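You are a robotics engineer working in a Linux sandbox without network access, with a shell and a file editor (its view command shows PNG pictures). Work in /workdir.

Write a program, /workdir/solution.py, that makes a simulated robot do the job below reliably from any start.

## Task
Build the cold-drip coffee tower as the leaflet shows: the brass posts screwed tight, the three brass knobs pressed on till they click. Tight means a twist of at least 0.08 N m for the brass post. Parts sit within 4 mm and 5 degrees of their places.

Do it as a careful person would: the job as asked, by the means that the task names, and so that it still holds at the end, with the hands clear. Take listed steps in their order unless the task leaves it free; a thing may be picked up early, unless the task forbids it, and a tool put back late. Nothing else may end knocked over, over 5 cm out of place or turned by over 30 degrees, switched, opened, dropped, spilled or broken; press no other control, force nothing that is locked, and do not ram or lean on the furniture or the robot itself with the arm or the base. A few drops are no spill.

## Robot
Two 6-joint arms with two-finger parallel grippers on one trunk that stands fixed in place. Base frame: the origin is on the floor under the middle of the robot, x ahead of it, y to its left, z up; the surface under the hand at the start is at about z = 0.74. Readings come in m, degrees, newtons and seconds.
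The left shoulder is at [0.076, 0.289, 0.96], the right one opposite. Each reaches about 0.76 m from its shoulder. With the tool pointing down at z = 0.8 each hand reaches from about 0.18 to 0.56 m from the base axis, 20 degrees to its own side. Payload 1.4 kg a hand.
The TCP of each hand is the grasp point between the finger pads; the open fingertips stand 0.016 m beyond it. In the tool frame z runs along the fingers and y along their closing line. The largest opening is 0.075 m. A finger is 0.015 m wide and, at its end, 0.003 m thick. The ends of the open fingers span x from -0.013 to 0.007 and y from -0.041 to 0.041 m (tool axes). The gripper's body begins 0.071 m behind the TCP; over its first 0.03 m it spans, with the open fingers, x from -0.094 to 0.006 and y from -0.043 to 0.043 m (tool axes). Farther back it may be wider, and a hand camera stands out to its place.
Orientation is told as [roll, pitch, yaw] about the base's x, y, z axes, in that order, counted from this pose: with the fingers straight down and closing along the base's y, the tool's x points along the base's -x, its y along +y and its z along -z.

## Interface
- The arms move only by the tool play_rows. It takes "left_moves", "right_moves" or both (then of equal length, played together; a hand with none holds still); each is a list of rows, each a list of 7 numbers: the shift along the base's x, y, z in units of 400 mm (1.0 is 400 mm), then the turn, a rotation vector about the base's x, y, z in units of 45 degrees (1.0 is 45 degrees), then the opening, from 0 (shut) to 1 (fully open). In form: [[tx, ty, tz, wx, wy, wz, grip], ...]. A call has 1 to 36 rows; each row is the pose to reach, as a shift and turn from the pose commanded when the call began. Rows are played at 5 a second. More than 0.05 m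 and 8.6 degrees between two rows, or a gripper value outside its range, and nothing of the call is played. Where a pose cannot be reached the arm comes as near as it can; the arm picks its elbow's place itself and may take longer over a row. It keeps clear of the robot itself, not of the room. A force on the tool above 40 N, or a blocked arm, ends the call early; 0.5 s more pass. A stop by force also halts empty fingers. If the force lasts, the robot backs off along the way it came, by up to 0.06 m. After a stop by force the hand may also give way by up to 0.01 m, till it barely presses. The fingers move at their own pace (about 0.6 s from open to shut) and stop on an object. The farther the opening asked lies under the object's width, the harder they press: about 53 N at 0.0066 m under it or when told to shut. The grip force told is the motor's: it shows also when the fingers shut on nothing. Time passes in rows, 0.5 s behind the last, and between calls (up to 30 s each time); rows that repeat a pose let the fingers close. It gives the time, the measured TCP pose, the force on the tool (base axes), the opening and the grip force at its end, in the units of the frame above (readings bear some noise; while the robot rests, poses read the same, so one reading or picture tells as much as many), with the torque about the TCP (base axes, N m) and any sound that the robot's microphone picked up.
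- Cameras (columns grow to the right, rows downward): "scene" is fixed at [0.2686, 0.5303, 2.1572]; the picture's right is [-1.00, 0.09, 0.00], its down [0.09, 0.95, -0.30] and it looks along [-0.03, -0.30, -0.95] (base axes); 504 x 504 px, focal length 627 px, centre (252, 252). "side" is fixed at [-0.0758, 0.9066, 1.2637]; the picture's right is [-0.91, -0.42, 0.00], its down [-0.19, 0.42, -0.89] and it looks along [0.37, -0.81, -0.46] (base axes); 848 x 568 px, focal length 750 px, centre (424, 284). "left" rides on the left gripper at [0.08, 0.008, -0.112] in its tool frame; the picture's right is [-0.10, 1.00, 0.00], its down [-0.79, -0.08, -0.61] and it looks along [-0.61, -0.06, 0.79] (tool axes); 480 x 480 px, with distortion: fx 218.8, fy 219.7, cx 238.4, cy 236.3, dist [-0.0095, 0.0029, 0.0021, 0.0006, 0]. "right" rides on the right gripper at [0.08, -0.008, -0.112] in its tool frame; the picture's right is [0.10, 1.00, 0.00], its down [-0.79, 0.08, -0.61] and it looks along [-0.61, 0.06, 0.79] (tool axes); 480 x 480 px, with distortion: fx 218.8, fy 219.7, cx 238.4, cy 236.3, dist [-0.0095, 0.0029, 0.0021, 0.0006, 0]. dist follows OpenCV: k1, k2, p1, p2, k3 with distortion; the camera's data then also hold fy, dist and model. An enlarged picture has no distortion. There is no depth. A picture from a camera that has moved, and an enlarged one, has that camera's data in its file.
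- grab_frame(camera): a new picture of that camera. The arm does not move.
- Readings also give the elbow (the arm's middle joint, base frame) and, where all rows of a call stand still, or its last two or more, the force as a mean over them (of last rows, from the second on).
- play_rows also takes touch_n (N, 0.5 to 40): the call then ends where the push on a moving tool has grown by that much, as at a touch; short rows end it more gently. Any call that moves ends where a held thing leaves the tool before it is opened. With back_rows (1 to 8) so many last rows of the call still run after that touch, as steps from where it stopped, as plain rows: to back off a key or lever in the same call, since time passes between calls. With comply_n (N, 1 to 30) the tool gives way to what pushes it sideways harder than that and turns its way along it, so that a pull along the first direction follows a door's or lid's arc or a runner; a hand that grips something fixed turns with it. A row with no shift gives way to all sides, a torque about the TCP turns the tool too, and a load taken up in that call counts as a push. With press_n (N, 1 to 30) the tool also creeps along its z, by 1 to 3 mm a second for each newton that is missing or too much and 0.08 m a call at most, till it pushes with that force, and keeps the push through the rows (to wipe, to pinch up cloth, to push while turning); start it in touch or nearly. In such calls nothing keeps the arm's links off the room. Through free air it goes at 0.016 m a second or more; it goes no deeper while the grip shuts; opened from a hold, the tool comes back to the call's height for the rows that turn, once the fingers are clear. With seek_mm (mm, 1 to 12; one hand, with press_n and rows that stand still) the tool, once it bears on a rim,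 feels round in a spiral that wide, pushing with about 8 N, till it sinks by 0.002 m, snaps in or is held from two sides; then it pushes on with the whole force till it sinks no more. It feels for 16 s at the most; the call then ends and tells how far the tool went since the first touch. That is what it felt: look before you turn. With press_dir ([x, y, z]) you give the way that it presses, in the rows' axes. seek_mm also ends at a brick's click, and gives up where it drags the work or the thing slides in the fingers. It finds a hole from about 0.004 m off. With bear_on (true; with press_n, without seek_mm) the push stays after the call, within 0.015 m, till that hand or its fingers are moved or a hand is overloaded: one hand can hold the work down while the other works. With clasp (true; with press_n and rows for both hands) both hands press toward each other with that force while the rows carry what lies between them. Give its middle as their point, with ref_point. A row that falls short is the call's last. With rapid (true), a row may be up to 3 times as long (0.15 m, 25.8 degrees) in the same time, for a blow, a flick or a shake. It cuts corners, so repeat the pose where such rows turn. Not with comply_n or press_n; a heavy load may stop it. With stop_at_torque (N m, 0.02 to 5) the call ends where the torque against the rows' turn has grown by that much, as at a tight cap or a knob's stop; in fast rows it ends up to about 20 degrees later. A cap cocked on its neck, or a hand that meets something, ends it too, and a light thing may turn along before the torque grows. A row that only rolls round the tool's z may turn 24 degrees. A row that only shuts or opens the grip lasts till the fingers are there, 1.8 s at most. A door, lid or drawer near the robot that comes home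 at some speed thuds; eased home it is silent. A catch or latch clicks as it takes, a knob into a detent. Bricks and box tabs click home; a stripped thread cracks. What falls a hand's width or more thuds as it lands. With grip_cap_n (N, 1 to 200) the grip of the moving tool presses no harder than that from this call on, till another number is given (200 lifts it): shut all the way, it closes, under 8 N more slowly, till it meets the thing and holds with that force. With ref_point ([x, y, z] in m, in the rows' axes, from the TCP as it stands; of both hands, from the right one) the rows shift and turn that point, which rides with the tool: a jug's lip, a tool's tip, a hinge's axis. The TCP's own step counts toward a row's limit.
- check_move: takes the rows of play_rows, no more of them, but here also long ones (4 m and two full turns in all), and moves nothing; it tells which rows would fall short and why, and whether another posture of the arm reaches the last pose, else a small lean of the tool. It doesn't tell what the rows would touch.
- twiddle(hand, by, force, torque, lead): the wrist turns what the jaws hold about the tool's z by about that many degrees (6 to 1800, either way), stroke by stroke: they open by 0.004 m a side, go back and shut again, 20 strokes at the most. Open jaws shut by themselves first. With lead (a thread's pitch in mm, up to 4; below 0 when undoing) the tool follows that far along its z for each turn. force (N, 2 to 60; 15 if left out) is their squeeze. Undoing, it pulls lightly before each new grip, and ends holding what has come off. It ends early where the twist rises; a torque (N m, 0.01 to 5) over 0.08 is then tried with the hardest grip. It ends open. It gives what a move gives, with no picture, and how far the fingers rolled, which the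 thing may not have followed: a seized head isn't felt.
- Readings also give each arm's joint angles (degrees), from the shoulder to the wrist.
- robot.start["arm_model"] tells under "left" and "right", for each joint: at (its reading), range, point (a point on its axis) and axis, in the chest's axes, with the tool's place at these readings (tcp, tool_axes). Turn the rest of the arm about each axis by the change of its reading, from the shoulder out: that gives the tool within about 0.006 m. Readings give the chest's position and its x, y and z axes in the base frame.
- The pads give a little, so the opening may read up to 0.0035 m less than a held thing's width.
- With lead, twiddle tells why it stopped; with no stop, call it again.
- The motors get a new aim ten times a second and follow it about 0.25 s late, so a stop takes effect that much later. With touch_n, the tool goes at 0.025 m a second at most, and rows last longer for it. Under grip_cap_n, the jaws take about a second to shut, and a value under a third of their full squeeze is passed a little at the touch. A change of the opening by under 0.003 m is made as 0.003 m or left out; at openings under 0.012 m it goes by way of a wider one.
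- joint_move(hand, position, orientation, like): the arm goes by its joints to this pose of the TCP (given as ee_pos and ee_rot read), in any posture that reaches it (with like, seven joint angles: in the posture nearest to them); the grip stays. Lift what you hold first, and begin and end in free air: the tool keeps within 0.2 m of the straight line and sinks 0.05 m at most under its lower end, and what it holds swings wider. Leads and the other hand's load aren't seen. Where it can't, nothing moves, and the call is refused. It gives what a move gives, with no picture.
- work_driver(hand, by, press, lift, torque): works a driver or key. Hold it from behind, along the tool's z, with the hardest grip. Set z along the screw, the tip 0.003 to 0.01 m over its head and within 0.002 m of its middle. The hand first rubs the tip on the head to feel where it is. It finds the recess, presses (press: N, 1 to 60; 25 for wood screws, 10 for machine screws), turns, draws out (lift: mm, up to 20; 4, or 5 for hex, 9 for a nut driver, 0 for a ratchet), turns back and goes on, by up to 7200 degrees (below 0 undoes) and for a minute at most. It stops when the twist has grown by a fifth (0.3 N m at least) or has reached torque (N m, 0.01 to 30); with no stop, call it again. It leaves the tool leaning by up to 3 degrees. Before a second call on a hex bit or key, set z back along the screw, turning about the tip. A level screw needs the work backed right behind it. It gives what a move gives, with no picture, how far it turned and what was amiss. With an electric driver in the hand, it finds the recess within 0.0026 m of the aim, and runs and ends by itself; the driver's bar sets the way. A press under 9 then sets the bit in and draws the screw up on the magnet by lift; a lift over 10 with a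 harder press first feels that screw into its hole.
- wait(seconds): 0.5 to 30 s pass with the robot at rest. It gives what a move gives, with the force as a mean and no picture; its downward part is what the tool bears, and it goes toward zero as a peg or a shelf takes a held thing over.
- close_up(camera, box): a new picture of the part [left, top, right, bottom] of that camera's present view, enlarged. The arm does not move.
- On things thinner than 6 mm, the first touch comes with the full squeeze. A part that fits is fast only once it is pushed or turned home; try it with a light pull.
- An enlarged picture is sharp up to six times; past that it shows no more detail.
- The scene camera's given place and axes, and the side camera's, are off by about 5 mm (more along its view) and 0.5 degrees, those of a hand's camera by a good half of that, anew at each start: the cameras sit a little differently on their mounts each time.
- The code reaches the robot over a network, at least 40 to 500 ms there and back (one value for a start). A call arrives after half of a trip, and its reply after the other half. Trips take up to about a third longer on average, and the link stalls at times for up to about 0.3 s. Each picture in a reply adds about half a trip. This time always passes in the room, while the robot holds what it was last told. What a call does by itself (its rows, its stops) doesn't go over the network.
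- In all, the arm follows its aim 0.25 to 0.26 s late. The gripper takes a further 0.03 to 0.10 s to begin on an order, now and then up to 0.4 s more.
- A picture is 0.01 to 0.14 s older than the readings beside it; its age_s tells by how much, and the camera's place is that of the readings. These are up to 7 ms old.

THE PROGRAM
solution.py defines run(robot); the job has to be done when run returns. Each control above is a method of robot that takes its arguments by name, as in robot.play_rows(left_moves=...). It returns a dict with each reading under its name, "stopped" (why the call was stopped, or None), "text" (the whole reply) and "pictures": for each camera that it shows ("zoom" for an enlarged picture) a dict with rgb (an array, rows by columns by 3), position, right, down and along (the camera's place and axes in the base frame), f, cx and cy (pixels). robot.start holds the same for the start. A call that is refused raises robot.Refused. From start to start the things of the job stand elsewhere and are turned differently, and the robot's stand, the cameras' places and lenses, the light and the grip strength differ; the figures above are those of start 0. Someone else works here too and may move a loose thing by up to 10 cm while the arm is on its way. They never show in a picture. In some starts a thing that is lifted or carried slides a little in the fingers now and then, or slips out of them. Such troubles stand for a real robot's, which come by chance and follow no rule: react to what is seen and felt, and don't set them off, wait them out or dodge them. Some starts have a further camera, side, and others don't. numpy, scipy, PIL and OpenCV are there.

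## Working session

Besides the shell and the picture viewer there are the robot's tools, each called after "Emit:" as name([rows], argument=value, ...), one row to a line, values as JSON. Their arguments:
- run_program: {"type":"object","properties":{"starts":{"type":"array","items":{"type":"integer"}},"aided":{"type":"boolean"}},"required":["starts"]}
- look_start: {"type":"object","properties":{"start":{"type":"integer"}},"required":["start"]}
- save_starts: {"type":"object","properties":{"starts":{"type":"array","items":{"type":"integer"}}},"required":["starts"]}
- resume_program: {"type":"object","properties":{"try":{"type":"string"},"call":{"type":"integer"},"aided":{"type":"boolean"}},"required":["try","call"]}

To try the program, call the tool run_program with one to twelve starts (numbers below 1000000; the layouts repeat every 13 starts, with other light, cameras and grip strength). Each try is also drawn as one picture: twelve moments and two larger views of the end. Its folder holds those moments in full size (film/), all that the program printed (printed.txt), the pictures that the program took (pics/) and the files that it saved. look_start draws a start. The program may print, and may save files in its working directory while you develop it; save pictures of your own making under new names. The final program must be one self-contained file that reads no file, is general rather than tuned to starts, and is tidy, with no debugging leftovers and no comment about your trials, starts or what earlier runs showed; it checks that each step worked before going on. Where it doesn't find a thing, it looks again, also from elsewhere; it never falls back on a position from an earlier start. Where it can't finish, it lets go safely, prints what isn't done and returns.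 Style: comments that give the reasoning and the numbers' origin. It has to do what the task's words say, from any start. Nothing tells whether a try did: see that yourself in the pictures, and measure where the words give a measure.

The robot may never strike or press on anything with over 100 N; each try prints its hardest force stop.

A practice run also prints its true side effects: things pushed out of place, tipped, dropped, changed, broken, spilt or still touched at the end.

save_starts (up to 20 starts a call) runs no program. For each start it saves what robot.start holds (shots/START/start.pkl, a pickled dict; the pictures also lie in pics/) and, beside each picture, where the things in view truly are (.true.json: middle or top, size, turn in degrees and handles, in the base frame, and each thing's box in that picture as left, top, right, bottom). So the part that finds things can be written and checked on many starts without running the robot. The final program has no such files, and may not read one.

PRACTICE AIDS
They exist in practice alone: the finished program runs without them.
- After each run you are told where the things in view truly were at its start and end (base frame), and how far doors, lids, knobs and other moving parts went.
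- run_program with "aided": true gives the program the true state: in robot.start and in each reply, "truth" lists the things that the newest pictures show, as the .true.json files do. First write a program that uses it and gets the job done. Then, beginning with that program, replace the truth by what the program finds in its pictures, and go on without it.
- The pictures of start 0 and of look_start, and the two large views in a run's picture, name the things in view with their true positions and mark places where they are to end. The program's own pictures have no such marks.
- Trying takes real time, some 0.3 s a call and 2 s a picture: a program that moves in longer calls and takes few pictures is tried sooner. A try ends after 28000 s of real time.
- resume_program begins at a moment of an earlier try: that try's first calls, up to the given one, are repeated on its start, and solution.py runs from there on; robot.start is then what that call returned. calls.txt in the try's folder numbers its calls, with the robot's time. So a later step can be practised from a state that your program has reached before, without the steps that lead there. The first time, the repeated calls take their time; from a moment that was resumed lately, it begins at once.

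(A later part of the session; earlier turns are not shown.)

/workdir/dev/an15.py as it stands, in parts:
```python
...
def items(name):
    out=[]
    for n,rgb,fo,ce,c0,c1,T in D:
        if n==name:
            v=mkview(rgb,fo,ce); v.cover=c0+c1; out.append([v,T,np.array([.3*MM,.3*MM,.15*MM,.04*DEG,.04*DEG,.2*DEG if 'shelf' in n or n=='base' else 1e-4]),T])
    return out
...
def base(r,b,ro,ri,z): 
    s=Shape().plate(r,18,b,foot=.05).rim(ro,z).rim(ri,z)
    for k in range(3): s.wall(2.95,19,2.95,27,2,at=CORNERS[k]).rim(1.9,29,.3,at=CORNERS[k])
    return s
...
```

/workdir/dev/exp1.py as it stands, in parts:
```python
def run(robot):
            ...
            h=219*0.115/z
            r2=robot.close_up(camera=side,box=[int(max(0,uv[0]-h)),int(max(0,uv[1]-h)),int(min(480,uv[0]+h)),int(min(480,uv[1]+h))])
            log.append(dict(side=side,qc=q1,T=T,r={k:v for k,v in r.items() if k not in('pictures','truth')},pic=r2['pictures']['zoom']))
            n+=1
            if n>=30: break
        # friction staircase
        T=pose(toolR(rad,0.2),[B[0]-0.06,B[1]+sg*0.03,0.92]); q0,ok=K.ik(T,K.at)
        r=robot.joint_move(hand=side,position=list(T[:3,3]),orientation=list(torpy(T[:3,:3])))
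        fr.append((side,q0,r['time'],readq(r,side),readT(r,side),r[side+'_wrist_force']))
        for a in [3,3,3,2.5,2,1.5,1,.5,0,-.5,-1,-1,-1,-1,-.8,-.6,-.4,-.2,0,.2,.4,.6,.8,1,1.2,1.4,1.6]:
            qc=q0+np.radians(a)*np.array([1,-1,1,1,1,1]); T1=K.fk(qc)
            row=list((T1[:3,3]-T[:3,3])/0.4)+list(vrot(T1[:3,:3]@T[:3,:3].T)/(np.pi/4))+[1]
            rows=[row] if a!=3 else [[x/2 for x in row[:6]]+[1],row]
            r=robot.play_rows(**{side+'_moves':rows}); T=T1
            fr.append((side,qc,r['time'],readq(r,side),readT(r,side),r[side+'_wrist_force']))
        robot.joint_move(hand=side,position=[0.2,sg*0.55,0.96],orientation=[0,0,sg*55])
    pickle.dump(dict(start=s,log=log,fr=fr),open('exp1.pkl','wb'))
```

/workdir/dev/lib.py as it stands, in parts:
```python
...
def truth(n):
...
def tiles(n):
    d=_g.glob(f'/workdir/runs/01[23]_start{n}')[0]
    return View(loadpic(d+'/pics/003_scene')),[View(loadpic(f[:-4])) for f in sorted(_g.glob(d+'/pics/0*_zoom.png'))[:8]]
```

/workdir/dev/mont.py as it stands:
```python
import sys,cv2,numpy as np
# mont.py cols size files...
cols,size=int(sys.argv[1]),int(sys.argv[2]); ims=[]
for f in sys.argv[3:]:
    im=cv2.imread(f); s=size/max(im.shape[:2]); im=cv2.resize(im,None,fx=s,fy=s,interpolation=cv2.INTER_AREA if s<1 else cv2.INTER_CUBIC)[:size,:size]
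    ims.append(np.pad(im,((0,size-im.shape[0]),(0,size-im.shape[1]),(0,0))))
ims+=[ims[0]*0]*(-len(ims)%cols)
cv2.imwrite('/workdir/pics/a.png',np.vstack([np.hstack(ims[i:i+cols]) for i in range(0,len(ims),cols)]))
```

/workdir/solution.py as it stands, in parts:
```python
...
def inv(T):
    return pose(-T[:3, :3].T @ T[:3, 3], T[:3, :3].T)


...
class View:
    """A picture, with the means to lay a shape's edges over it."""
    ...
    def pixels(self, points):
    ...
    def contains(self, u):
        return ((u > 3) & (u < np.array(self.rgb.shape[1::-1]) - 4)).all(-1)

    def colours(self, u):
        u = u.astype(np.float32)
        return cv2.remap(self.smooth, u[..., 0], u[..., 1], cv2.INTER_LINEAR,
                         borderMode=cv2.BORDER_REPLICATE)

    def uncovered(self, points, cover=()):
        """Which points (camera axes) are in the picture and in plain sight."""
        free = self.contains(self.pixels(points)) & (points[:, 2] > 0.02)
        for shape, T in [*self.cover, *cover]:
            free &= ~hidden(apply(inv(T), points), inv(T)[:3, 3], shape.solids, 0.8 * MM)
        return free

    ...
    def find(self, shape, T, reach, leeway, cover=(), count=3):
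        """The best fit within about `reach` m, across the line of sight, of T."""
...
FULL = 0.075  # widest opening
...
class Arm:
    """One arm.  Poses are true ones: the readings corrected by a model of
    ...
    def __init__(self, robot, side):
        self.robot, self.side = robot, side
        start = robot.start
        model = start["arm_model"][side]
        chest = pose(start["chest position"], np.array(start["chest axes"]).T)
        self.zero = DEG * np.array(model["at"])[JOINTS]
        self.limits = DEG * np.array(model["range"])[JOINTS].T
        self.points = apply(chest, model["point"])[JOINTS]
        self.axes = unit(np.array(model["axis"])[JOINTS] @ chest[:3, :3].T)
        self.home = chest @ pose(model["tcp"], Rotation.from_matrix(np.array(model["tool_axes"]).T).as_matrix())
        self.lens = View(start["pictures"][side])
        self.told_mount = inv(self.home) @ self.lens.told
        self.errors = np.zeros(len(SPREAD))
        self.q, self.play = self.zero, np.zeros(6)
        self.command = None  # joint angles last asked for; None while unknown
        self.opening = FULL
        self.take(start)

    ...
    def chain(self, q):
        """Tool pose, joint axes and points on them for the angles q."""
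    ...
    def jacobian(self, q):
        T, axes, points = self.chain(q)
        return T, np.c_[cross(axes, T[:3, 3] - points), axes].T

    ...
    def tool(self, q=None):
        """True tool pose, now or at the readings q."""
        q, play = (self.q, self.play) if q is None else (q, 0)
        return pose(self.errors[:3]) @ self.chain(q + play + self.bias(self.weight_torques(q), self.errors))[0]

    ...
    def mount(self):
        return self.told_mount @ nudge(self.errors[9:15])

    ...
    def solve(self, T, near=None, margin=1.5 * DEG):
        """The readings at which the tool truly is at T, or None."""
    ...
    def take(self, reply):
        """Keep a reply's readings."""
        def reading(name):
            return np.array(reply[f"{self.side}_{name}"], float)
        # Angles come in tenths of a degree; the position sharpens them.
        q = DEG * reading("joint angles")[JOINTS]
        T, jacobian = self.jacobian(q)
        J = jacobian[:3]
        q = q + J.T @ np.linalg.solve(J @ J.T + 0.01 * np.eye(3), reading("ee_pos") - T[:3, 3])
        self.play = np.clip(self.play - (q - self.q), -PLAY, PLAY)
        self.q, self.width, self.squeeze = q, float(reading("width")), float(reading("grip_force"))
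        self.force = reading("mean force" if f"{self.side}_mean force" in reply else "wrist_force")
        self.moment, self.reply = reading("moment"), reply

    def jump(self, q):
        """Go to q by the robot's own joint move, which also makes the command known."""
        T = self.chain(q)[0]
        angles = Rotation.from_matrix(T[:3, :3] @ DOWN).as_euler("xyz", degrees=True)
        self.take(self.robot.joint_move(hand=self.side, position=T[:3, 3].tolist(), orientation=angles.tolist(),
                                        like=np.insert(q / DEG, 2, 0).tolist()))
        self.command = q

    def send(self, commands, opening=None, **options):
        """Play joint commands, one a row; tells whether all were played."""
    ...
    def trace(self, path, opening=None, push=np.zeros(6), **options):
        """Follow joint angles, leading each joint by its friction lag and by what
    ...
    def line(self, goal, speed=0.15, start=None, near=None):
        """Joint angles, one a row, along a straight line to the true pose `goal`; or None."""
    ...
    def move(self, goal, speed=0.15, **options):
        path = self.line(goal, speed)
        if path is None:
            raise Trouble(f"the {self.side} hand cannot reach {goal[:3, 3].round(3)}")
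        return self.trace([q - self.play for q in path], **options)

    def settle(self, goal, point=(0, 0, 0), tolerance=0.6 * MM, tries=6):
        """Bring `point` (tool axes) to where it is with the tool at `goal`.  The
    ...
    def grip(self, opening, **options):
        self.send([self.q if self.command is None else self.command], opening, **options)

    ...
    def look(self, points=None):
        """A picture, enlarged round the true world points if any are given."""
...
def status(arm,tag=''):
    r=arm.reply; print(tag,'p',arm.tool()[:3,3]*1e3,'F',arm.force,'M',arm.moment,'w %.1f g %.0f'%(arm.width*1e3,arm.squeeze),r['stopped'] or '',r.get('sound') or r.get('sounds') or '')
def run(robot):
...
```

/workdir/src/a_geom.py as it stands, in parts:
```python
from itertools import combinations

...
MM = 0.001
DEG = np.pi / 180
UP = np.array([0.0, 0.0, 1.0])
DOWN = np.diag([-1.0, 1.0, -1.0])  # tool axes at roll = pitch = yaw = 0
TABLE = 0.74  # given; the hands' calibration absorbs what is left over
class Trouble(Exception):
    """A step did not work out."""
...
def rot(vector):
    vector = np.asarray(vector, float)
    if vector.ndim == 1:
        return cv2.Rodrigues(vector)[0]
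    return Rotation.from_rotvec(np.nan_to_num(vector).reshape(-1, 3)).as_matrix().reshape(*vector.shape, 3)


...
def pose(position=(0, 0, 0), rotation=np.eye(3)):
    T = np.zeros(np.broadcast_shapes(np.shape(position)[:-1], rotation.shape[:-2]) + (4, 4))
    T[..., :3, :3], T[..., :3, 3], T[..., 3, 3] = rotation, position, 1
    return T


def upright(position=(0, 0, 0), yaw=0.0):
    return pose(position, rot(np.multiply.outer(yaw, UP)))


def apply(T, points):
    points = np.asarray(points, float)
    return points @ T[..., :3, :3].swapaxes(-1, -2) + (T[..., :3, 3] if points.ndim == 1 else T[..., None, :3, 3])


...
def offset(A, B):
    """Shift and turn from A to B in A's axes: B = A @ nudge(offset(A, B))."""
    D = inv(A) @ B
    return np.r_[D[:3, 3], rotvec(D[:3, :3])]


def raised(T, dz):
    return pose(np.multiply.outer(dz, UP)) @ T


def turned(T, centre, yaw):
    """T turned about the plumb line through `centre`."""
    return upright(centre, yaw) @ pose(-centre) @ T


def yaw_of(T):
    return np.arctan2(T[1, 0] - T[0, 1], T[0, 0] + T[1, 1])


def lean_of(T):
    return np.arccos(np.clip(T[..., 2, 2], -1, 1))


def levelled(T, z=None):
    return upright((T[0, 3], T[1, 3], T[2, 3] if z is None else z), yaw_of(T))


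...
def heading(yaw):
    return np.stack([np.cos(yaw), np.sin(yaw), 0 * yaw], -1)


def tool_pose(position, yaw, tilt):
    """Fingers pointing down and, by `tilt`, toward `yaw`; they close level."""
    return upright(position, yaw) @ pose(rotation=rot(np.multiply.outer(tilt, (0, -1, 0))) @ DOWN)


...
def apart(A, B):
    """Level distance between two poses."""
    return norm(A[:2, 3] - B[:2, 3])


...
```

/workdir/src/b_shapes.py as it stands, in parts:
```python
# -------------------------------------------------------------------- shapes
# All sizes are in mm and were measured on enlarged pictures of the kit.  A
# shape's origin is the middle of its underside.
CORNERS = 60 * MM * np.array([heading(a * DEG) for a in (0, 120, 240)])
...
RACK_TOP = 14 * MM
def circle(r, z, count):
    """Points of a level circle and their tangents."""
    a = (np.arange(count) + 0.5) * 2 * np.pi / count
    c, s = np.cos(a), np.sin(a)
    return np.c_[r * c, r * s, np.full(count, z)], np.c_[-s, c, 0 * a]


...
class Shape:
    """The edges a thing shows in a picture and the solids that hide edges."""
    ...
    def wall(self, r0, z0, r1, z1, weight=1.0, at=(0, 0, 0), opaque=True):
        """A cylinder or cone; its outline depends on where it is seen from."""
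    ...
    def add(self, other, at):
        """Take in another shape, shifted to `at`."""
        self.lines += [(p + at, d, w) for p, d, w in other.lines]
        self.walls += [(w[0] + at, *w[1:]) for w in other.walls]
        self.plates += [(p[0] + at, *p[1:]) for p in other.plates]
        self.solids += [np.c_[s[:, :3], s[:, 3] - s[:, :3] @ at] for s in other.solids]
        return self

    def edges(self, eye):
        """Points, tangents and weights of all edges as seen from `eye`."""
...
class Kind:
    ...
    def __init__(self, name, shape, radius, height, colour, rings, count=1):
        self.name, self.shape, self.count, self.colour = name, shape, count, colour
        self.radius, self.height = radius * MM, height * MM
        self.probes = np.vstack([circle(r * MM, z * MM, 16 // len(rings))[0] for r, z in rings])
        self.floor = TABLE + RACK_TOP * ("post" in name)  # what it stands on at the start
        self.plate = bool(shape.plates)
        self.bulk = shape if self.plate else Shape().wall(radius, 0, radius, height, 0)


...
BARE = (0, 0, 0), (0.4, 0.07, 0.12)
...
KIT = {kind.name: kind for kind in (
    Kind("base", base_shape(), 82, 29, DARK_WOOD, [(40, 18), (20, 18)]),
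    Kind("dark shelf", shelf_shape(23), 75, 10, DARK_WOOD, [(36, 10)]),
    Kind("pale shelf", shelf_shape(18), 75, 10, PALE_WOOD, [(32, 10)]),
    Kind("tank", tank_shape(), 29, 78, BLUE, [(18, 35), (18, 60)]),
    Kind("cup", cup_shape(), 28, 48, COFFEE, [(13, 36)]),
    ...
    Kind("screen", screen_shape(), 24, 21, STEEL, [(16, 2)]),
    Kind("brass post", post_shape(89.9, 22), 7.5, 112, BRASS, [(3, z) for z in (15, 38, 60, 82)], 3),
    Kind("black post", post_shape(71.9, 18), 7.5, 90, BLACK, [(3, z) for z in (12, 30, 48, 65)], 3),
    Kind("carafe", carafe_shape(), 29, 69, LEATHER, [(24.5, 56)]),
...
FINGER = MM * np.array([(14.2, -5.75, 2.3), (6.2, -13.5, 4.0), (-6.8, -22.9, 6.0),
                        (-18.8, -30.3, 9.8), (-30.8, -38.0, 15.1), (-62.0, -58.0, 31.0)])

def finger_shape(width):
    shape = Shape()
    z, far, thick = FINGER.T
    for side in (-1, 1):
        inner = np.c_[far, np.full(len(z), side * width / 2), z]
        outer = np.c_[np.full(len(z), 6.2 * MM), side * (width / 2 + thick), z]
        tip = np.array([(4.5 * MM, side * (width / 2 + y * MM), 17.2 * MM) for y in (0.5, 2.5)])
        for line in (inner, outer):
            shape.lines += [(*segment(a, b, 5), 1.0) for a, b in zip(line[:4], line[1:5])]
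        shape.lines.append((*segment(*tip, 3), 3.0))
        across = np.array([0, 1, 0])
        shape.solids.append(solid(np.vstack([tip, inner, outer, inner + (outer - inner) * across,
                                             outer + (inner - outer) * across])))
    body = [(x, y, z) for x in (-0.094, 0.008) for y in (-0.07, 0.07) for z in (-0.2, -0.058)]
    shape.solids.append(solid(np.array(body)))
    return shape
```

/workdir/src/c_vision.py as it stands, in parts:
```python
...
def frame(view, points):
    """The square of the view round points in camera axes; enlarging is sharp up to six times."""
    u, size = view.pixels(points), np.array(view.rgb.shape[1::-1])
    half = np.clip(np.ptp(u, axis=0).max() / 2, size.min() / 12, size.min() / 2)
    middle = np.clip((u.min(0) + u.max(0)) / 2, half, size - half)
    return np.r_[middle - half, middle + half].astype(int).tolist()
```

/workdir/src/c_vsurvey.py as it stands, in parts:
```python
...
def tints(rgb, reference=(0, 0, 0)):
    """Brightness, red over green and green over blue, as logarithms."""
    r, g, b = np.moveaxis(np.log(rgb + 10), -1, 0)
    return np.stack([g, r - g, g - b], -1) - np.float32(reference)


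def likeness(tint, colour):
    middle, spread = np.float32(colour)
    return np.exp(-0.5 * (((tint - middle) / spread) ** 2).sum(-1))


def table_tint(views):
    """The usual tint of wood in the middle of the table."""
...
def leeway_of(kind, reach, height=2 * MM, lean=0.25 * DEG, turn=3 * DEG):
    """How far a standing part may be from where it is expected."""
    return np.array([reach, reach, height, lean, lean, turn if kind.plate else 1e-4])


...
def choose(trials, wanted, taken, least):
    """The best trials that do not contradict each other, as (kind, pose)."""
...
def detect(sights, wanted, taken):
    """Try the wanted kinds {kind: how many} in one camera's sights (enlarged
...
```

View /workdir/pics/a.png

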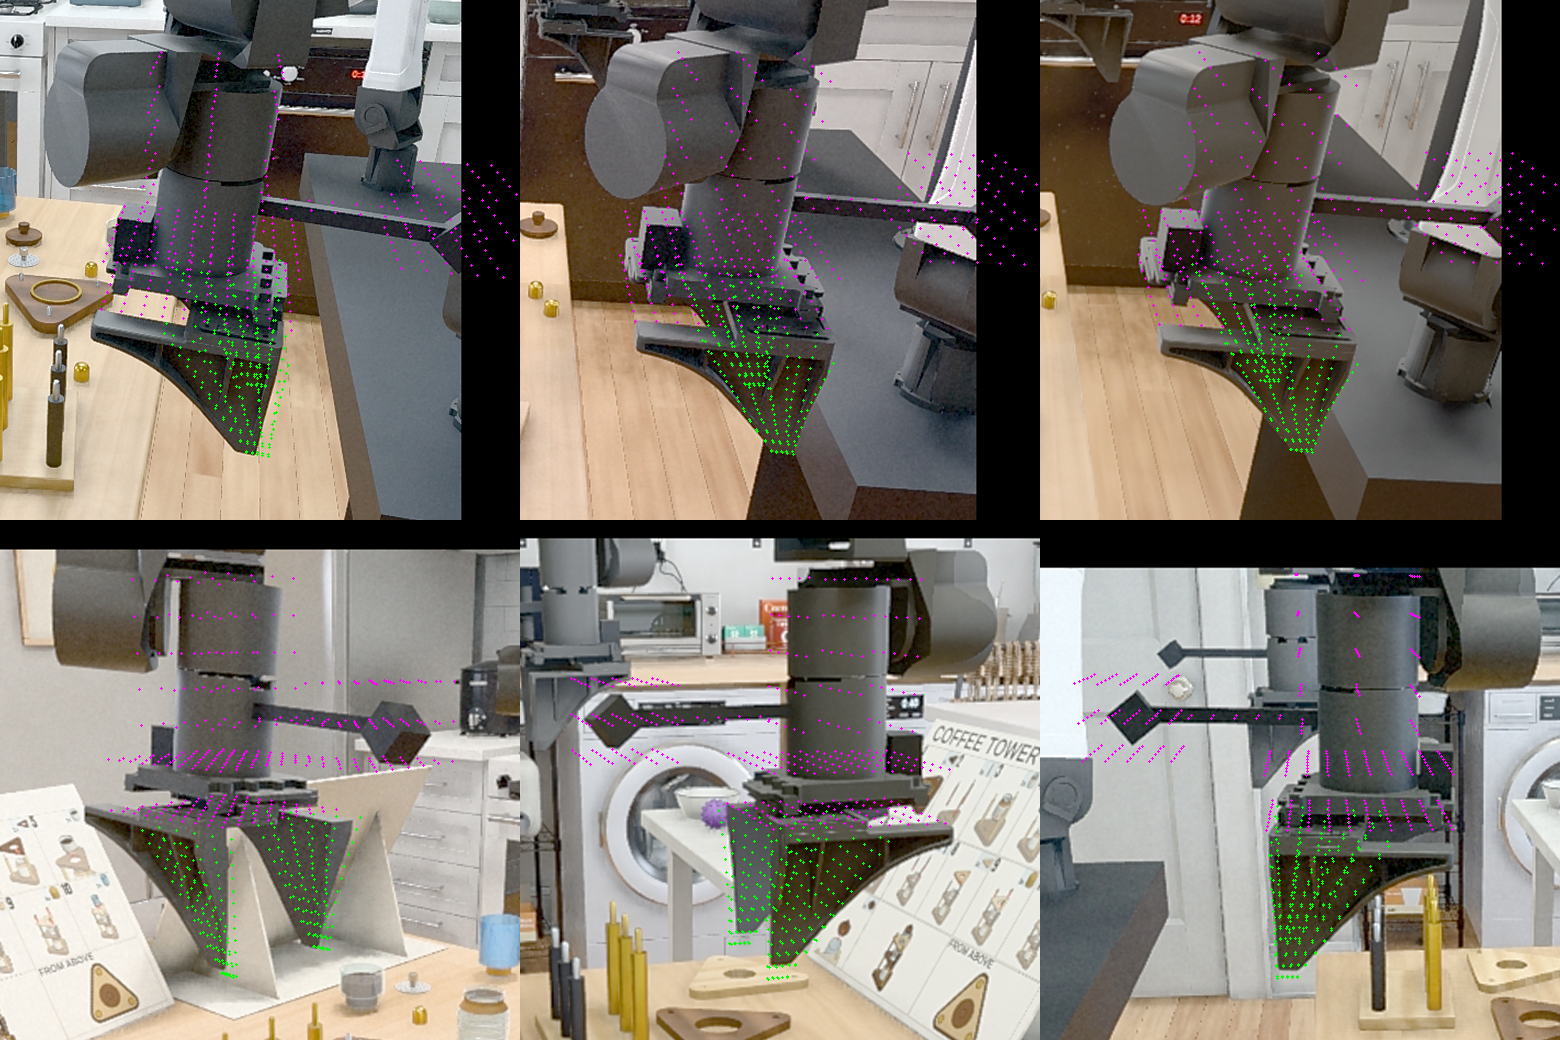

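```bash
cd /workdir; python3 - <<'E'
s=open('src/b_shapes.py').read()
s=s.replace("(-30.8, -38.0, 15.1), (-62.0, -58.0, 31.0)])","(-30.8, -38.0, 15.1), (-48.0, -58.0, 24.0), (-60.0, -94.0, 31.0)])")
s=s.replace("    z, far, thick = FINGER.T\n","    z, far, thick = FINGER[:-1].T\n").replace("for z in (-0.2, -0.058)]","for z in (-0.2, -0.052)]")
s=s.replace('''        self.bulk = shape if self.plate else Shape().wall(radius, 0, radius, height, 0)''','''        self.bulk = Shape().wall(radius, 0, radius, height, 0) if name in ("carafe", "cup", "tank") else shape''')
open('src/b_shapes.py','w').write(s)
E
cat > src/e_room.py <<'E'


# ---------------------------------------------------------------- free space

CELL, ORIGIN, CELLS = 2 * MM, np.array([-0.2, -0.8]), (560, 800)  # the map's grid
MARGINS = MM * np.array([0, 2, 4, 7, 10, 15, 22, 30])


def box(x, y, z, counts):
    """Points that fill a box given in mm."""
    return MM * np.stack(np.meshgrid(*map(np.linspace, *zip(x, y, z), counts)), -1).reshape(-1, 3)


def finger_points(opening):
    z = np.linspace(FINGER[0, 0] + 2.5 * MM, FINGER[-1, 0], 12)
    far, thick = (np.interp(-z, -FINGER[:, 0], FINGER[:, k]) for k in (1, 2))
    return np.vstack([np.c_[6.2 * MM + share * (far - 6.2 * MM), side * (opening / 2 + layer * thick), z]
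                      for side in (-1, 1) for share in np.linspace(0, 1, 5) for layer in (0, 1 - 0.5 * share)])


# The rest of the hand in tool axes, from the robot's data and from pictures:
# its body, the wrist behind it, and the camera with its stalk.
HAND = np.vstack([box((-94, 8), (-45, 45), (-70, -100), (10, 9, 2)), box((-74, -14), (-30, 30), (-120, -200), (2, 4, 4)),
                  apply(pose((0.088, 0, -0.122), rot((0, -0.65, 0))), box((-14, 14), (-24, 24), (-14, 14), (3, 5, 3))),
                  box((0, 60), (-8, 8), (-120, -120), (6, 2, 1))])
BALL = np.vstack([-UP, circle(1, 0, 8)[0], circle(0.7, -0.7, 6)[0]])  # lower half of a unit ball


def cell(points):
    index = np.rint((points[..., :2] - ORIGIN) / CELL).astype(int)
    return tuple(np.clip(index[..., k], 0, CELLS[k] - 1) for k in (0, 1))


def cell_points(stride=1):
    """The cells' middles on the table."""
    xy = ORIGIN + CELL * np.moveaxis(np.mgrid[:CELLS[0]:stride, :CELLS[1]:stride], 0, -1)
    return np.dstack([xy, np.full(xy.shape[:2], TABLE)])


def disc(radius):
    return cv2.getStructuringElement(cv2.MORPH_ELLIPSE, (2 * round(radius / CELL) + 1,) * 2)


def stand_heights(cameras):
    """Heights of the leaflet stands: wide colourless areas where no picture shows
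    wood.  Seen from the side, none rises faster than 4 in 1 or above 0.29 m."""
    points = cell_points(2).reshape(-1, 3)
    wood, pale = np.zeros((2, len(points)), bool)
    for sights in cameras:
        table = table_tint([view for view, _ in sights])
        for view, _ in sights:
            local = apply(inv(view.pose), points)
            inside = np.flatnonzero(view.contains(view.pixels(local)) & (points[:, 0] > 0.3))[:30000]
            inside = inside[view.uncovered(local[inside])]
            if len(inside):
                tint = tints(view.colours(view.pixels(local[inside])[None])[0], table)
                wood[inside] |= likeness(tint, BARE) > 0.3
                pale[inside] |= (tint[:, 1] < -0.08) & (tint[:, 2] < -0.12)
    mask = cv2.resize(np.uint8(pale & ~wood).reshape(CELLS[0] // 2, -1), CELLS[::-1], interpolation=cv2.INTER_NEAREST)
    mask = cv2.morphologyEx(cv2.medianBlur(mask, 11), cv2.MORPH_OPEN, disc(0.036))  # wider than any part
    mask = np.maximum.accumulate(cv2.dilate(mask, disc(6 * MM)), axis=0)  # whatever lies behind them is avoided, too
    return TABLE + np.minimum(4 * CELL * cv2.distanceTransform(mask, cv2.DIST_L2, 3), 0.29)


class Room:
    """How high things stand at each spot, and how far an arm keeps from them."""

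    def __init__(self, ground, things):
        self.heights = heights = ground.astype(np.float32)
        grid = cell_points()
        for kind, T in things:
            reach = kind.radius + kind.height * np.sin(lean_of(T)) + CELL
            window = tuple(slice(a, b + 1) for a, b in zip(cell(T[:3, 3] - reach), cell(T[:3, 3] + reach)))
            for planes in kind.bulk.solids:
                planes = planes @ inv(T)
                rise = np.where(abs(planes[:, 2]) < 1e-6, 1e-6, planes[:, 2])
                z = (CELL / 4 - grid[window][..., :2] @ planes[:, :2].T - planes[:, 3]) / rise
                top, bottom = z[..., rise > 0].min(-1), z[..., rise < 0].max(-1)
                heights[window] = np.maximum(heights[window], np.where(top > bottom, top, 0))
        self.grown = np.stack([cv2.dilate(heights, disc(margin)) for margin in MARGINS])

    def gap(self, points, support=0.0):
        """The widest margin that all points keep from what is higher than `support`;
        below 0 if one is inside something."""
        heights = self.grown[(slice(None), *cell(points))]
        above = np.where(heights > support + 2 * MM, points[..., 2] - heights, 1).min(-1)
        count = (np.moveaxis(above, 0, -1) > MARGINS).sum(-1)
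        return np.where(count, MARGINS[count - 1], np.minimum(above[0], -MM))

    def clearance(self, arm, q, opening, support=0.0, load=np.zeros((0, 3))):
        """The gap for the arm at q; only the fingers may come close to `support`."""
        T, (_, axes, p) = arm.tool(q), arm.chain(q)
        motor = p[..., 4, :] + 0.02 * arm.axes[4].sum() * axes[..., 4, :]
        links = np.stack([motor, p[..., 3, :], (2 * p[..., 3, :] + p[..., 2, :]) / 3], -2)
        links = (links[..., None, :] + 0.05 * BALL).reshape(*q.shape[:-1], -1, 3)
        return np.minimum(self.gap(apply(T, finger_points(opening)), support),
                          self.gap(np.concatenate([apply(T, np.vstack([HAND, load])), links], -2)))

    def ease(self, arm, tools, rise, opening, support):
        """The cost of working at these tool poses and up to `rise` above them:
        about 1 for an awkward pose, infinite for an impossible one."""
        q, slack = arm.solve(tools)
        slack = np.minimum(slack, arm.solve(raised(tools, rise))[1])
        cost, fit = np.full(slack.shape, np.inf), slack > 1.5 * DEG
        if fit.any():
            gap = self.clearance(arm, q[fit], opening, support)
            cost[fit] = (np.where(gap > 0, (6 * MM / (abs(gap) + MM)) ** 2, np.inf) + np.exp(1 - slack[fit] / (7 * DEG))
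                         + 0.15 * norm((q[fit] - NEUTRAL)[:, 4:], axis=1) ** 2)
        return cost

    def route(self, arm, goal, opening, load):
        """Joint angles to pass on the way to `goal`: the shortest way that keeps
        30 mm clear, over poses above and behind both ends; else the clearest."""
        def gap(a, b):
            count = 3 + int(abs(b - a).max() / (1.5 * DEG))
            return self.clearance(arm, np.linspace(a, b, count), opening, load=load).min()

        def exits(q):
            T = arm.tool(q)
            inward = -heading(arm.bearing(T[:3, 3]))
            shifts = [dz * UP + dr * inward for dz in (0.03, 0.06, 0.1, 0.15, 0.22) for dr in (0, 0.05, 0.11, 0.2)]
            options, slack = arm.solve(pose(shifts) @ T)
            own = gap(q, q)
            options = [(o, gap(q, o)) for o in options[slack > 0]]
            # Leaving an end costs nothing as long as the way is no tighter than the end itself.
            return [(q, 1.0)] + [(o, 1.0 if g >= min(own, 15 * MM) else g) for o, g in options]

        ways = [(a, b, min(ga, gb)) for (a, ga), (b, gb) in product(exits(arm.q), exits(goal))]
        ways.sort(key=lambda way: norm(np.diff([arm.q, way[0], way[1], goal], axis=0), axis=1).sum())
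        best, widest = None, -np.inf
        for a, b, ends in ways:
            if ends > widest and min(gap(a, a), gap(b, b)) > widest and (found := min(ends, gap(a, b))) > widest:
                best, widest = [a, b, goal], found
        return best, widest
E
sed -i 's/from itertools import combinations/from itertools import combinations, product/' src/a_geom.py
cat > src/f_job.py <<'E'


# ------------------------------------------------------------------- the job

class Handling:
    """How a kind is held and where it goes.  In mm: its width between the pads,
    the opening to come with, the fingertips' heights over its underside, the
    height of its seat over the table, and how far above that it first meets the
    tower.  In N: the grip and its weight."""

    def __init__(self, width, opening, tips, seat, entry, grip, weight):
        self.width, self.opening, self.seat, self.entry = MM * np.array([width, opening, seat, entry])
        self.tips, self.grip, self.weight = MM * np.array(tips), grip, weight


# Glass and thin plastic get a gentle grip, metal and wood the full one.
HANDLING = {KIT[name]: Handling(*figures) for name, figures in {
    "brass post": (15, 30, (52, 66), 18, 11, 200, 1.4),
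    "carafe": (58, 73, (33,), 18, 5, 28, 0.7),
    "dark shelf": (22, 38, (2,), 108, 22, 200, 0.4),
    "cup": (56, 73, (30,), 100, 18, 28, 0.5),
    "screen": (13, 27, (7,), 136, 12, 200, 0.2),
    "black post": (15, 30, (36, 50), 118, 12, 200, 0.5),
    "pale shelf": (27, 42, (2,), 190, 18, 200, 0.4),
    "knob": (18, 33, (3,), 200, 8, 200, 0.3),
    "tank": (58, 73, (52,), 182, 16, 28, 0.5),
    "lid": (18, 33, (16,), 253, 7, 200, 0.2)}.items()}
BASE, BRASS_POST, KNOB = KIT["base"], KIT["brass post"], KIT["knob"]
PAD = MM * np.array([-2, 0, 8])  # where the pads hold a part's axis, in tool axes
TILTS = DEG * np.arange(0, 61, 7.5)
YAWS = DEG * np.arange(0, 360, 10)


class Part:
    def __init__(self, kind, T):
        self.kind, self.T = kind, T


def outline(kind, T, margin=0.0):
    """Points round a part."""
    return apply(T, np.vstack([circle(kind.radius + margin, z, 16)[0] for z in (-margin, kind.height + margin)]))


def grasps(kind, tilt, tip):
    """Tool poses in the part's axes, in families whose members are alike by its symmetry."""
    lowest = max(apply(tool_pose((0, 0, 0), 0.0, tilt), finger_points(0) - PAD)[:, 2].min() * -1, 0)
    up = (tip + lowest) * UP
    if not kind.plate:
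        return [tool_pose(up, YAWS, tilt) @ pose(-PAD)]
    # One finger goes into the shelf's hole, the other onto the middle of a side (45 mm out).
    sides = DEG * np.array([60, 180, 300])
    web = (45 * MM - HANDLING[kind].width / 2) * heading(sides) + up
    return [tool_pose(web, sides + way, tilt) @ pose(-PAD) for way in (90 * DEG, -90 * DEG)]


def rise_of(kind, tip):
    """How far the hand must go up for its fingertips to pass over the part."""
    return max(kind.height - tip, 0.01) + 0.015


class Job:
    def __init__(self, robot):
        self.robot = robot
        self.arms = [Arm(robot, "left"), Arm(robot, "right")]
        self.base = None  # the tower's pose
        self.built = [(BASE, np.zeros(3))]  # kinds and their places in the tower
        self.loose = []
        self.stands = np.full(CELLS, TABLE)
        self.rack = []  # where posts stood
        self.shift = np.zeros(3)  # of the robot in the scene camera's reckoning, which all poses share
        self.held = None  # (part, its pose in tool axes)

    # What stands where

    def things(self, without=None):
        tower = [] if self.base is None else [(kind, self.base @ pose(at)) for kind, at in self.built]
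        return tower + [(part.kind, part.T) for part in self.loose if part is not without]

    def room(self, arm, without=None):
        ground = self.stands.astype(np.float32)

        def column(a, b, radius, top):
            patch = np.zeros(CELLS, np.float32)
            ends = (tuple(int(k) for k in cell(np.asarray(p) + self.shift)[::-1]) for p in (a, b))
            np.maximum(ground, cv2.line(patch, *ends, top, round(2 * radius / CELL)), out=ground)
        # The robot's platform and mast, measured in pictures; the shoulder; the parked other arm.
        (x, right), (_, left) = (cell(self.shift + (0.16, y, 0)) for y in (-0.435, 0.435))
        ground[:x, right:left] = 0.865
        other = self.arms[arm is self.arms[0]]
        column((0, 0, 0), (0, 0, 0), 0.04, 2.0)
        column(arm.shoulder, arm.shoulder, 0.06, 1.0)
        column(other.shoulder, self.parking(other)[:3, 3], 0.06, 2.0)
        for spot in self.rack:
            column(spot - self.shift, spot - self.shift, 0.034, TABLE + RACK_TOP + 0.01)
        return Room(ground, self.things(without))

    def tower_shape(self):
        shape = Shape()
        for kind, at in self.built:
            shape.add(kind.shape, at)
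        return shape

    # Getting about

    def parking(self, arm):
        """Out to the side, clear of the other arm and of the scene camera's view."""
        side = np.sign(arm.shoulder[1]) * 80 * DEG
        return tool_pose(arm.shoulder + 0.2 * heading(side) + 0.99 * UP, side, 0.0)

    def park(self, arm):
        if norm(arm.tool()[:3, 3] - self.parking(arm)[:3, 3]) > 0.05:
            self.travel(arm, self.parking(arm), alone=False)

    def travel(self, arm, goal, opening=None, alone=True):
        """Go to a pose over and round what stands in the way."""
        if alone:
            self.park(self.arms[arm is self.arms[0]])
        q, slack = arm.solve(goal)
        part, H = self.held if self.held and alone else (None, None)
        load = np.zeros((0, 3)) if part is None else outline(part.kind, H)
        way, gap = self.room(arm, part).route(arm, q, max(arm.width, opening or 0), load)
        LOG('travel', arm.side, goal[:3, 3] * 1e3, 'gap', gap * 1e3, 'slack', slack / DEG)
        if slack < -DEG or gap < 0:
            raise Trouble(f"the {arm.side} hand has no clear way to {goal[:3, 3].round(2)}")
        path = [arm.q]
        for q in way:
            # Each leg starts and ends gently, as the soft joints would cut a fast corner.
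            length = max(norm(arm.tool(q)[:3, 3] - arm.tool(path[-1])[:3, 3]) / 0.03, abs(q - path[-1]).max() / (6 * DEG))
            if length > 0.01:
                share = (1 - np.cos(np.linspace(0, np.pi, 4 + int(1.2 * length))[1:])) / 2
                path += list(path[-1] + np.outer(share, q - path[-1]))
        if len(path) > 1 and not arm.trace(path[1:], opening):
            raise Trouble(f"the {arm.side} arm stopped: {arm.reply['stopped']}")

    # Looking round

    def scene_sights(self):
        """Enlarged pictures of the table, each with the patches to search in it."""
        for arm in self.arms:
            self.park(arm)
        lens, sights = View(self.robot.start["pictures"]["scene"]), []
        for patches in PATCHES.reshape(2, 2, 4, 2, 3).swapaxes(1, 2).reshape(8, 4, 3):
            points = apply(inv(lens.pose), patches.mean(0) + box((-180, 180), (-180, 180), (0, 100), (2, 2, 2)))
            patches = patches[lens.uncovered(apply(inv(lens.pose), patches))]
            if len(patches):
                reply = self.robot.close_up(camera="scene", box=frame(lens, points))
                sights.append((View(reply["pictures"]["zoom"]), patches))
        return sights

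    def hand_sights(self, arm):
        """The same from two high poses of a hand, for its half of the table."""
        sights, side = [], np.sign(arm.shoulder[1])
        patches = PATCHES[side * PATCHES[:, 1] > -0.1]
        outer = side * patches[:, 1] > 0.3
        for bearing, group in ((25 * side * DEG, patches[outer]), (-35 * side * DEG, patches[~outer])):
            self.travel(arm, tool_pose(arm.shoulder + 0.28 * heading(bearing) + 1.09 * UP, bearing, 28 * DEG), FULL)
            for patch in group:
                sights.append((arm.look(patch + box((-100, 100), (-100, 100), (0, 90), (2, 2, 2))), patch[None]))
        self.park(arm)
        return sights

    def sort_out(self, cameras, wanted):
        """Bring the wanted kinds' places up to date from the cameras' sights."""
        self.loose = [part for part in self.loose if part.kind not in wanted]
        taken = self.things()
        trials = [trial for sights in cameras for trial in detect(sights, wanted, taken)]
        for kind, T in choose(trials, wanted, taken, 0.33):
            LOG('found', kind.name, T[:3, 3] * 1e3, [(round(t[0], 2), t[3].pose[2, 3] < 1.3) for t in trials if t[1] is T])
            if kind is BASE:
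                self.base = T
            else:
                self.loose.append(Part(kind, T))

    def lacking(self):
        """How many of each kind are not in the tower yet."""
        counts = {kind: kind.count - sum(other is kind for other, _ in self.built) for kind in KIT.values()}
        return {kind: count for kind, count in counts.items() if count}

    def calibrate(self, arm):
        """Learn the arm's errors from pictures of the base, taken in postures that differ widely."""
        sightings, fingers, room = [], None, self.room(arm)
        for yaw, tilt, distance in ((0, 15, 0.27), (-50, 5, 0.24), (50, 5, 0.24), (25, 32, 0.22), (-25, 32, 0.3),
                                    (0, 0, 0.2), (-65, 20, 0.22), (65, 20, 0.22), (0, 45, 0.24)):
            # The base shows 23 degrees above the picture's middle, clear of the fingers.
            more, back = (grid.ravel() for grid in np.mgrid[0:31:10, 0:0.17:0.02])
            camera = tool_pose(self.base[:3, 3], arm.bearing(self.base[:3, 3]) + yaw * DEG, (tilt + more) * DEG)
            camera = camera @ pose(rotation=arm.mount[:3, :3]) @ pose(np.outer(distance + back, (0, 0.39, -0.92)))
            tools = camera @ inv(arm.mount)
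            q, slack = arm.solve(tools)
            good = (slack > 3 * DEG) & (room.clearance(arm, q, FULL) > 0.025) & (tools[:, 2, 3] > 0.87)
            if not good.any():
                continue
            self.travel(arm, tools[good.argmax()], FULL)
            if fingers is None:
                view, shape = arm.look(apply(arm.tool(), [(0, -0.06, 0.02), (0, 0.06, -0.03)])), finger_shape(arm.width)
                view.cover, shape.solids = [], []
                fingers = view.find(shape, inv(arm.mount), 8 * MM, np.repeat([3 * MM, 0.2 * DEG], 3))
            doubt = 1.0 if len(sightings) < 3 else 0.3
            view = arm.look(outline(BASE, self.base, 0.04 * doubt))
            fit = view.find(BASE.shape, inv(view.pose) @ self.base, 0.05 * doubt,
                            doubt * np.repeat([0.015, 3 * DEG], 3), self.cover(view, tower=False), count=5)
            if fit.score > 0.55:
                sightings.append((arm.q + arm.play, fit, self.base))
                misfit = arm.calibrate(sightings, fingers)
        if len(sightings) < 4:
            raise Trouble(f"the {arm.side} hand's camera does not find the base")
        LOG('calibrated', arm.side, misfit, arm.errors[:3] * 1e3, arm.errors[3:9] / DEG, arm.errors[9:15] * U6, arm.errors[15:])
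        q = np.array([sighting[0] for sighting in sightings])
        return (arm.tool(q) - arm.chain(q)[0])[:, :3, 3].mean(0)

    def get_ready(self):
        for arm in self.arms:
            arm.jump(arm.solve(self.parking(arm))[0])
        scene = self.scene_sights()
        self.sort_out([scene], {BASE: 1, **self.lacking()})
        if self.base is None:
            raise Trouble("the base is not to be seen")
        # The readings are right on average, so their mean error is the scene camera's.
        self.shift = np.mean([self.calibrate(arm) for arm in self.arms], axis=0) * (1, 1, 0)
        cameras = [self.scene_sights(), *map(self.hand_sights, self.arms)]
        self.stands = stand_heights(cameras)
        self.sort_out(cameras, self.lacking())
        self.rack = [part.T[:3, 3] for part in self.loose if part.kind.floor > TABLE]
        DUMP(self, 'cams', [[(v.rgb, v.focal, v.centre, v.pose, p) for v, p in c] for c in cameras])

    def cover(self, view, without=None, tower=True):
        """The things that may hide others in a picture, in camera axes."""
        things = self.things(without)[0 if tower else len(self.built):]
        return [(kind.bulk, inv(view.pose) @ T) for kind, T in things if apart(T, view.pose) < 0.4]

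    def locate(self, arm, part, reach=0.012):
        """A loose part's pose as the hand's camera sees it now, or None."""
        view, kind = arm.look(outline(part.kind, part.T, reach)), part.kind
        cover = self.cover(view, part)
        fit = view.find(kind.shape, inv(view.pose) @ part.T, reach, leeway_of(kind, reach, 1.5 * MM), cover)
        SNAP(view, [(kind.shape, fit.T, cover)], f'locate {kind.name} {fit.score:.2f}')
        LOG('locate', kind.name, round(fit.score, 2), fit.count, offset(part.T, view.pose @ fit.T) * U6)
        return levelled(view.pose @ fit.T) if fit.score > 0.35 else None

    def sight_tower(self, arm, at, others=()):
        """Fit the tower, and the held part with it, in one picture round the height `at`."""
        points = apply(self.base, np.vstack([circle(0.08, z, 12)[0] for z in (at[2] - 0.02, at[2] + 0.02)]))
        if self.held:
            part, H = self.held
            points = np.vstack([points, outline(part.kind, arm.tool() @ H)])
        view = arm.look(points)
        cover, shape = self.cover(view, self.held and part, tower=False), self.tower_shape()
        cover += [(kind.bulk, inv(view.pose) @ T) for kind, T in others]
        shown = []
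        if self.held:
            kind = part.kind
            leeway = np.array([2 * MM, 2 * MM, 1.5 * MM, 0.7 * DEG, 0.7 * DEG, 1.5 * DEG if kind.plate else 1e-4])
            fit = view.find(kind.shape, inv(arm.mount) @ H, 6 * MM, leeway)
            LOG('  held', kind.name, round(fit.score, 2), fit.count, offset(H, arm.mount @ fit.T) * U6)
            self.held = part, arm.mount @ fit.T
            cover.append((kind.bulk, fit.T))
            shown.append((kind.shape, fit.T, ()))
        fit = view.find(shape, inv(view.pose) @ self.base, 8 * MM, leeway_of(BASE, 5 * MM, lean=0.4 * DEG), cover)
        SNAP(view, [(shape, fit.T, cover)] + shown, f'tower {fit.score:.2f}')
        LOG('  tower', round(fit.score, 2), fit.count, offset(self.base, view.pose @ fit.T) * U6)
        if fit.score < 0.35:
            raise Trouble("the tower is not where it was")
        self.base = levelled(view.pose @ fit.T, TABLE)
        return view, view.pose @ fit.T

    # Planning

    def approach(self, kind, tip):
        """How far above its seat a part is brought in; the carafe comes down between the posts."""
        return 0.13 if kind.name == "carafe" else max(HANDLING[kind].entry + 0.02, rise_of(kind, tip))

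    def plan(self, part, seat, arms=None):
        """The easiest way to take a part and set it down at `seat`:
        (cost, arm, grasp in the part's axes, fingertips' height)."""
        kind, handling, options = part.kind, HANDLING[part.kind], []
        for arm in arms or self.arms:
            room = self.room(arm, part)
            for tilt, tip in product(TILTS, handling.tips):
                for family in grasps(kind, tilt, tip):
                    take = room.ease(arm, part.T @ family, rise_of(kind, tip), handling.opening, part.T[2, 3])
                    if take.min() < np.inf:
                        put = room.ease(arm, seat @ family, self.approach(kind, tip), handling.opening,
                                        seat[2, 3] + handling.entry * (not kind.plate))
                        cost = take.min() + put.min() + (tilt / (45 * DEG) - 0.3) ** 2
                        options.append((cost, arm, family[take.argmin()], tip))
        return min(options, key=lambda option: option[0], default=(np.inf,))

    # Handling

    def pick(self, part, seat):
        kind, handling = part.kind, HANDLING[part.kind]
        for _ in range(4):
            cost, *how = self.plan(part, seat)
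            if cost == np.inf:
                raise Trouble(f"no grasp of the {kind.name} suits both its places")
            arm, grasp, tip = how
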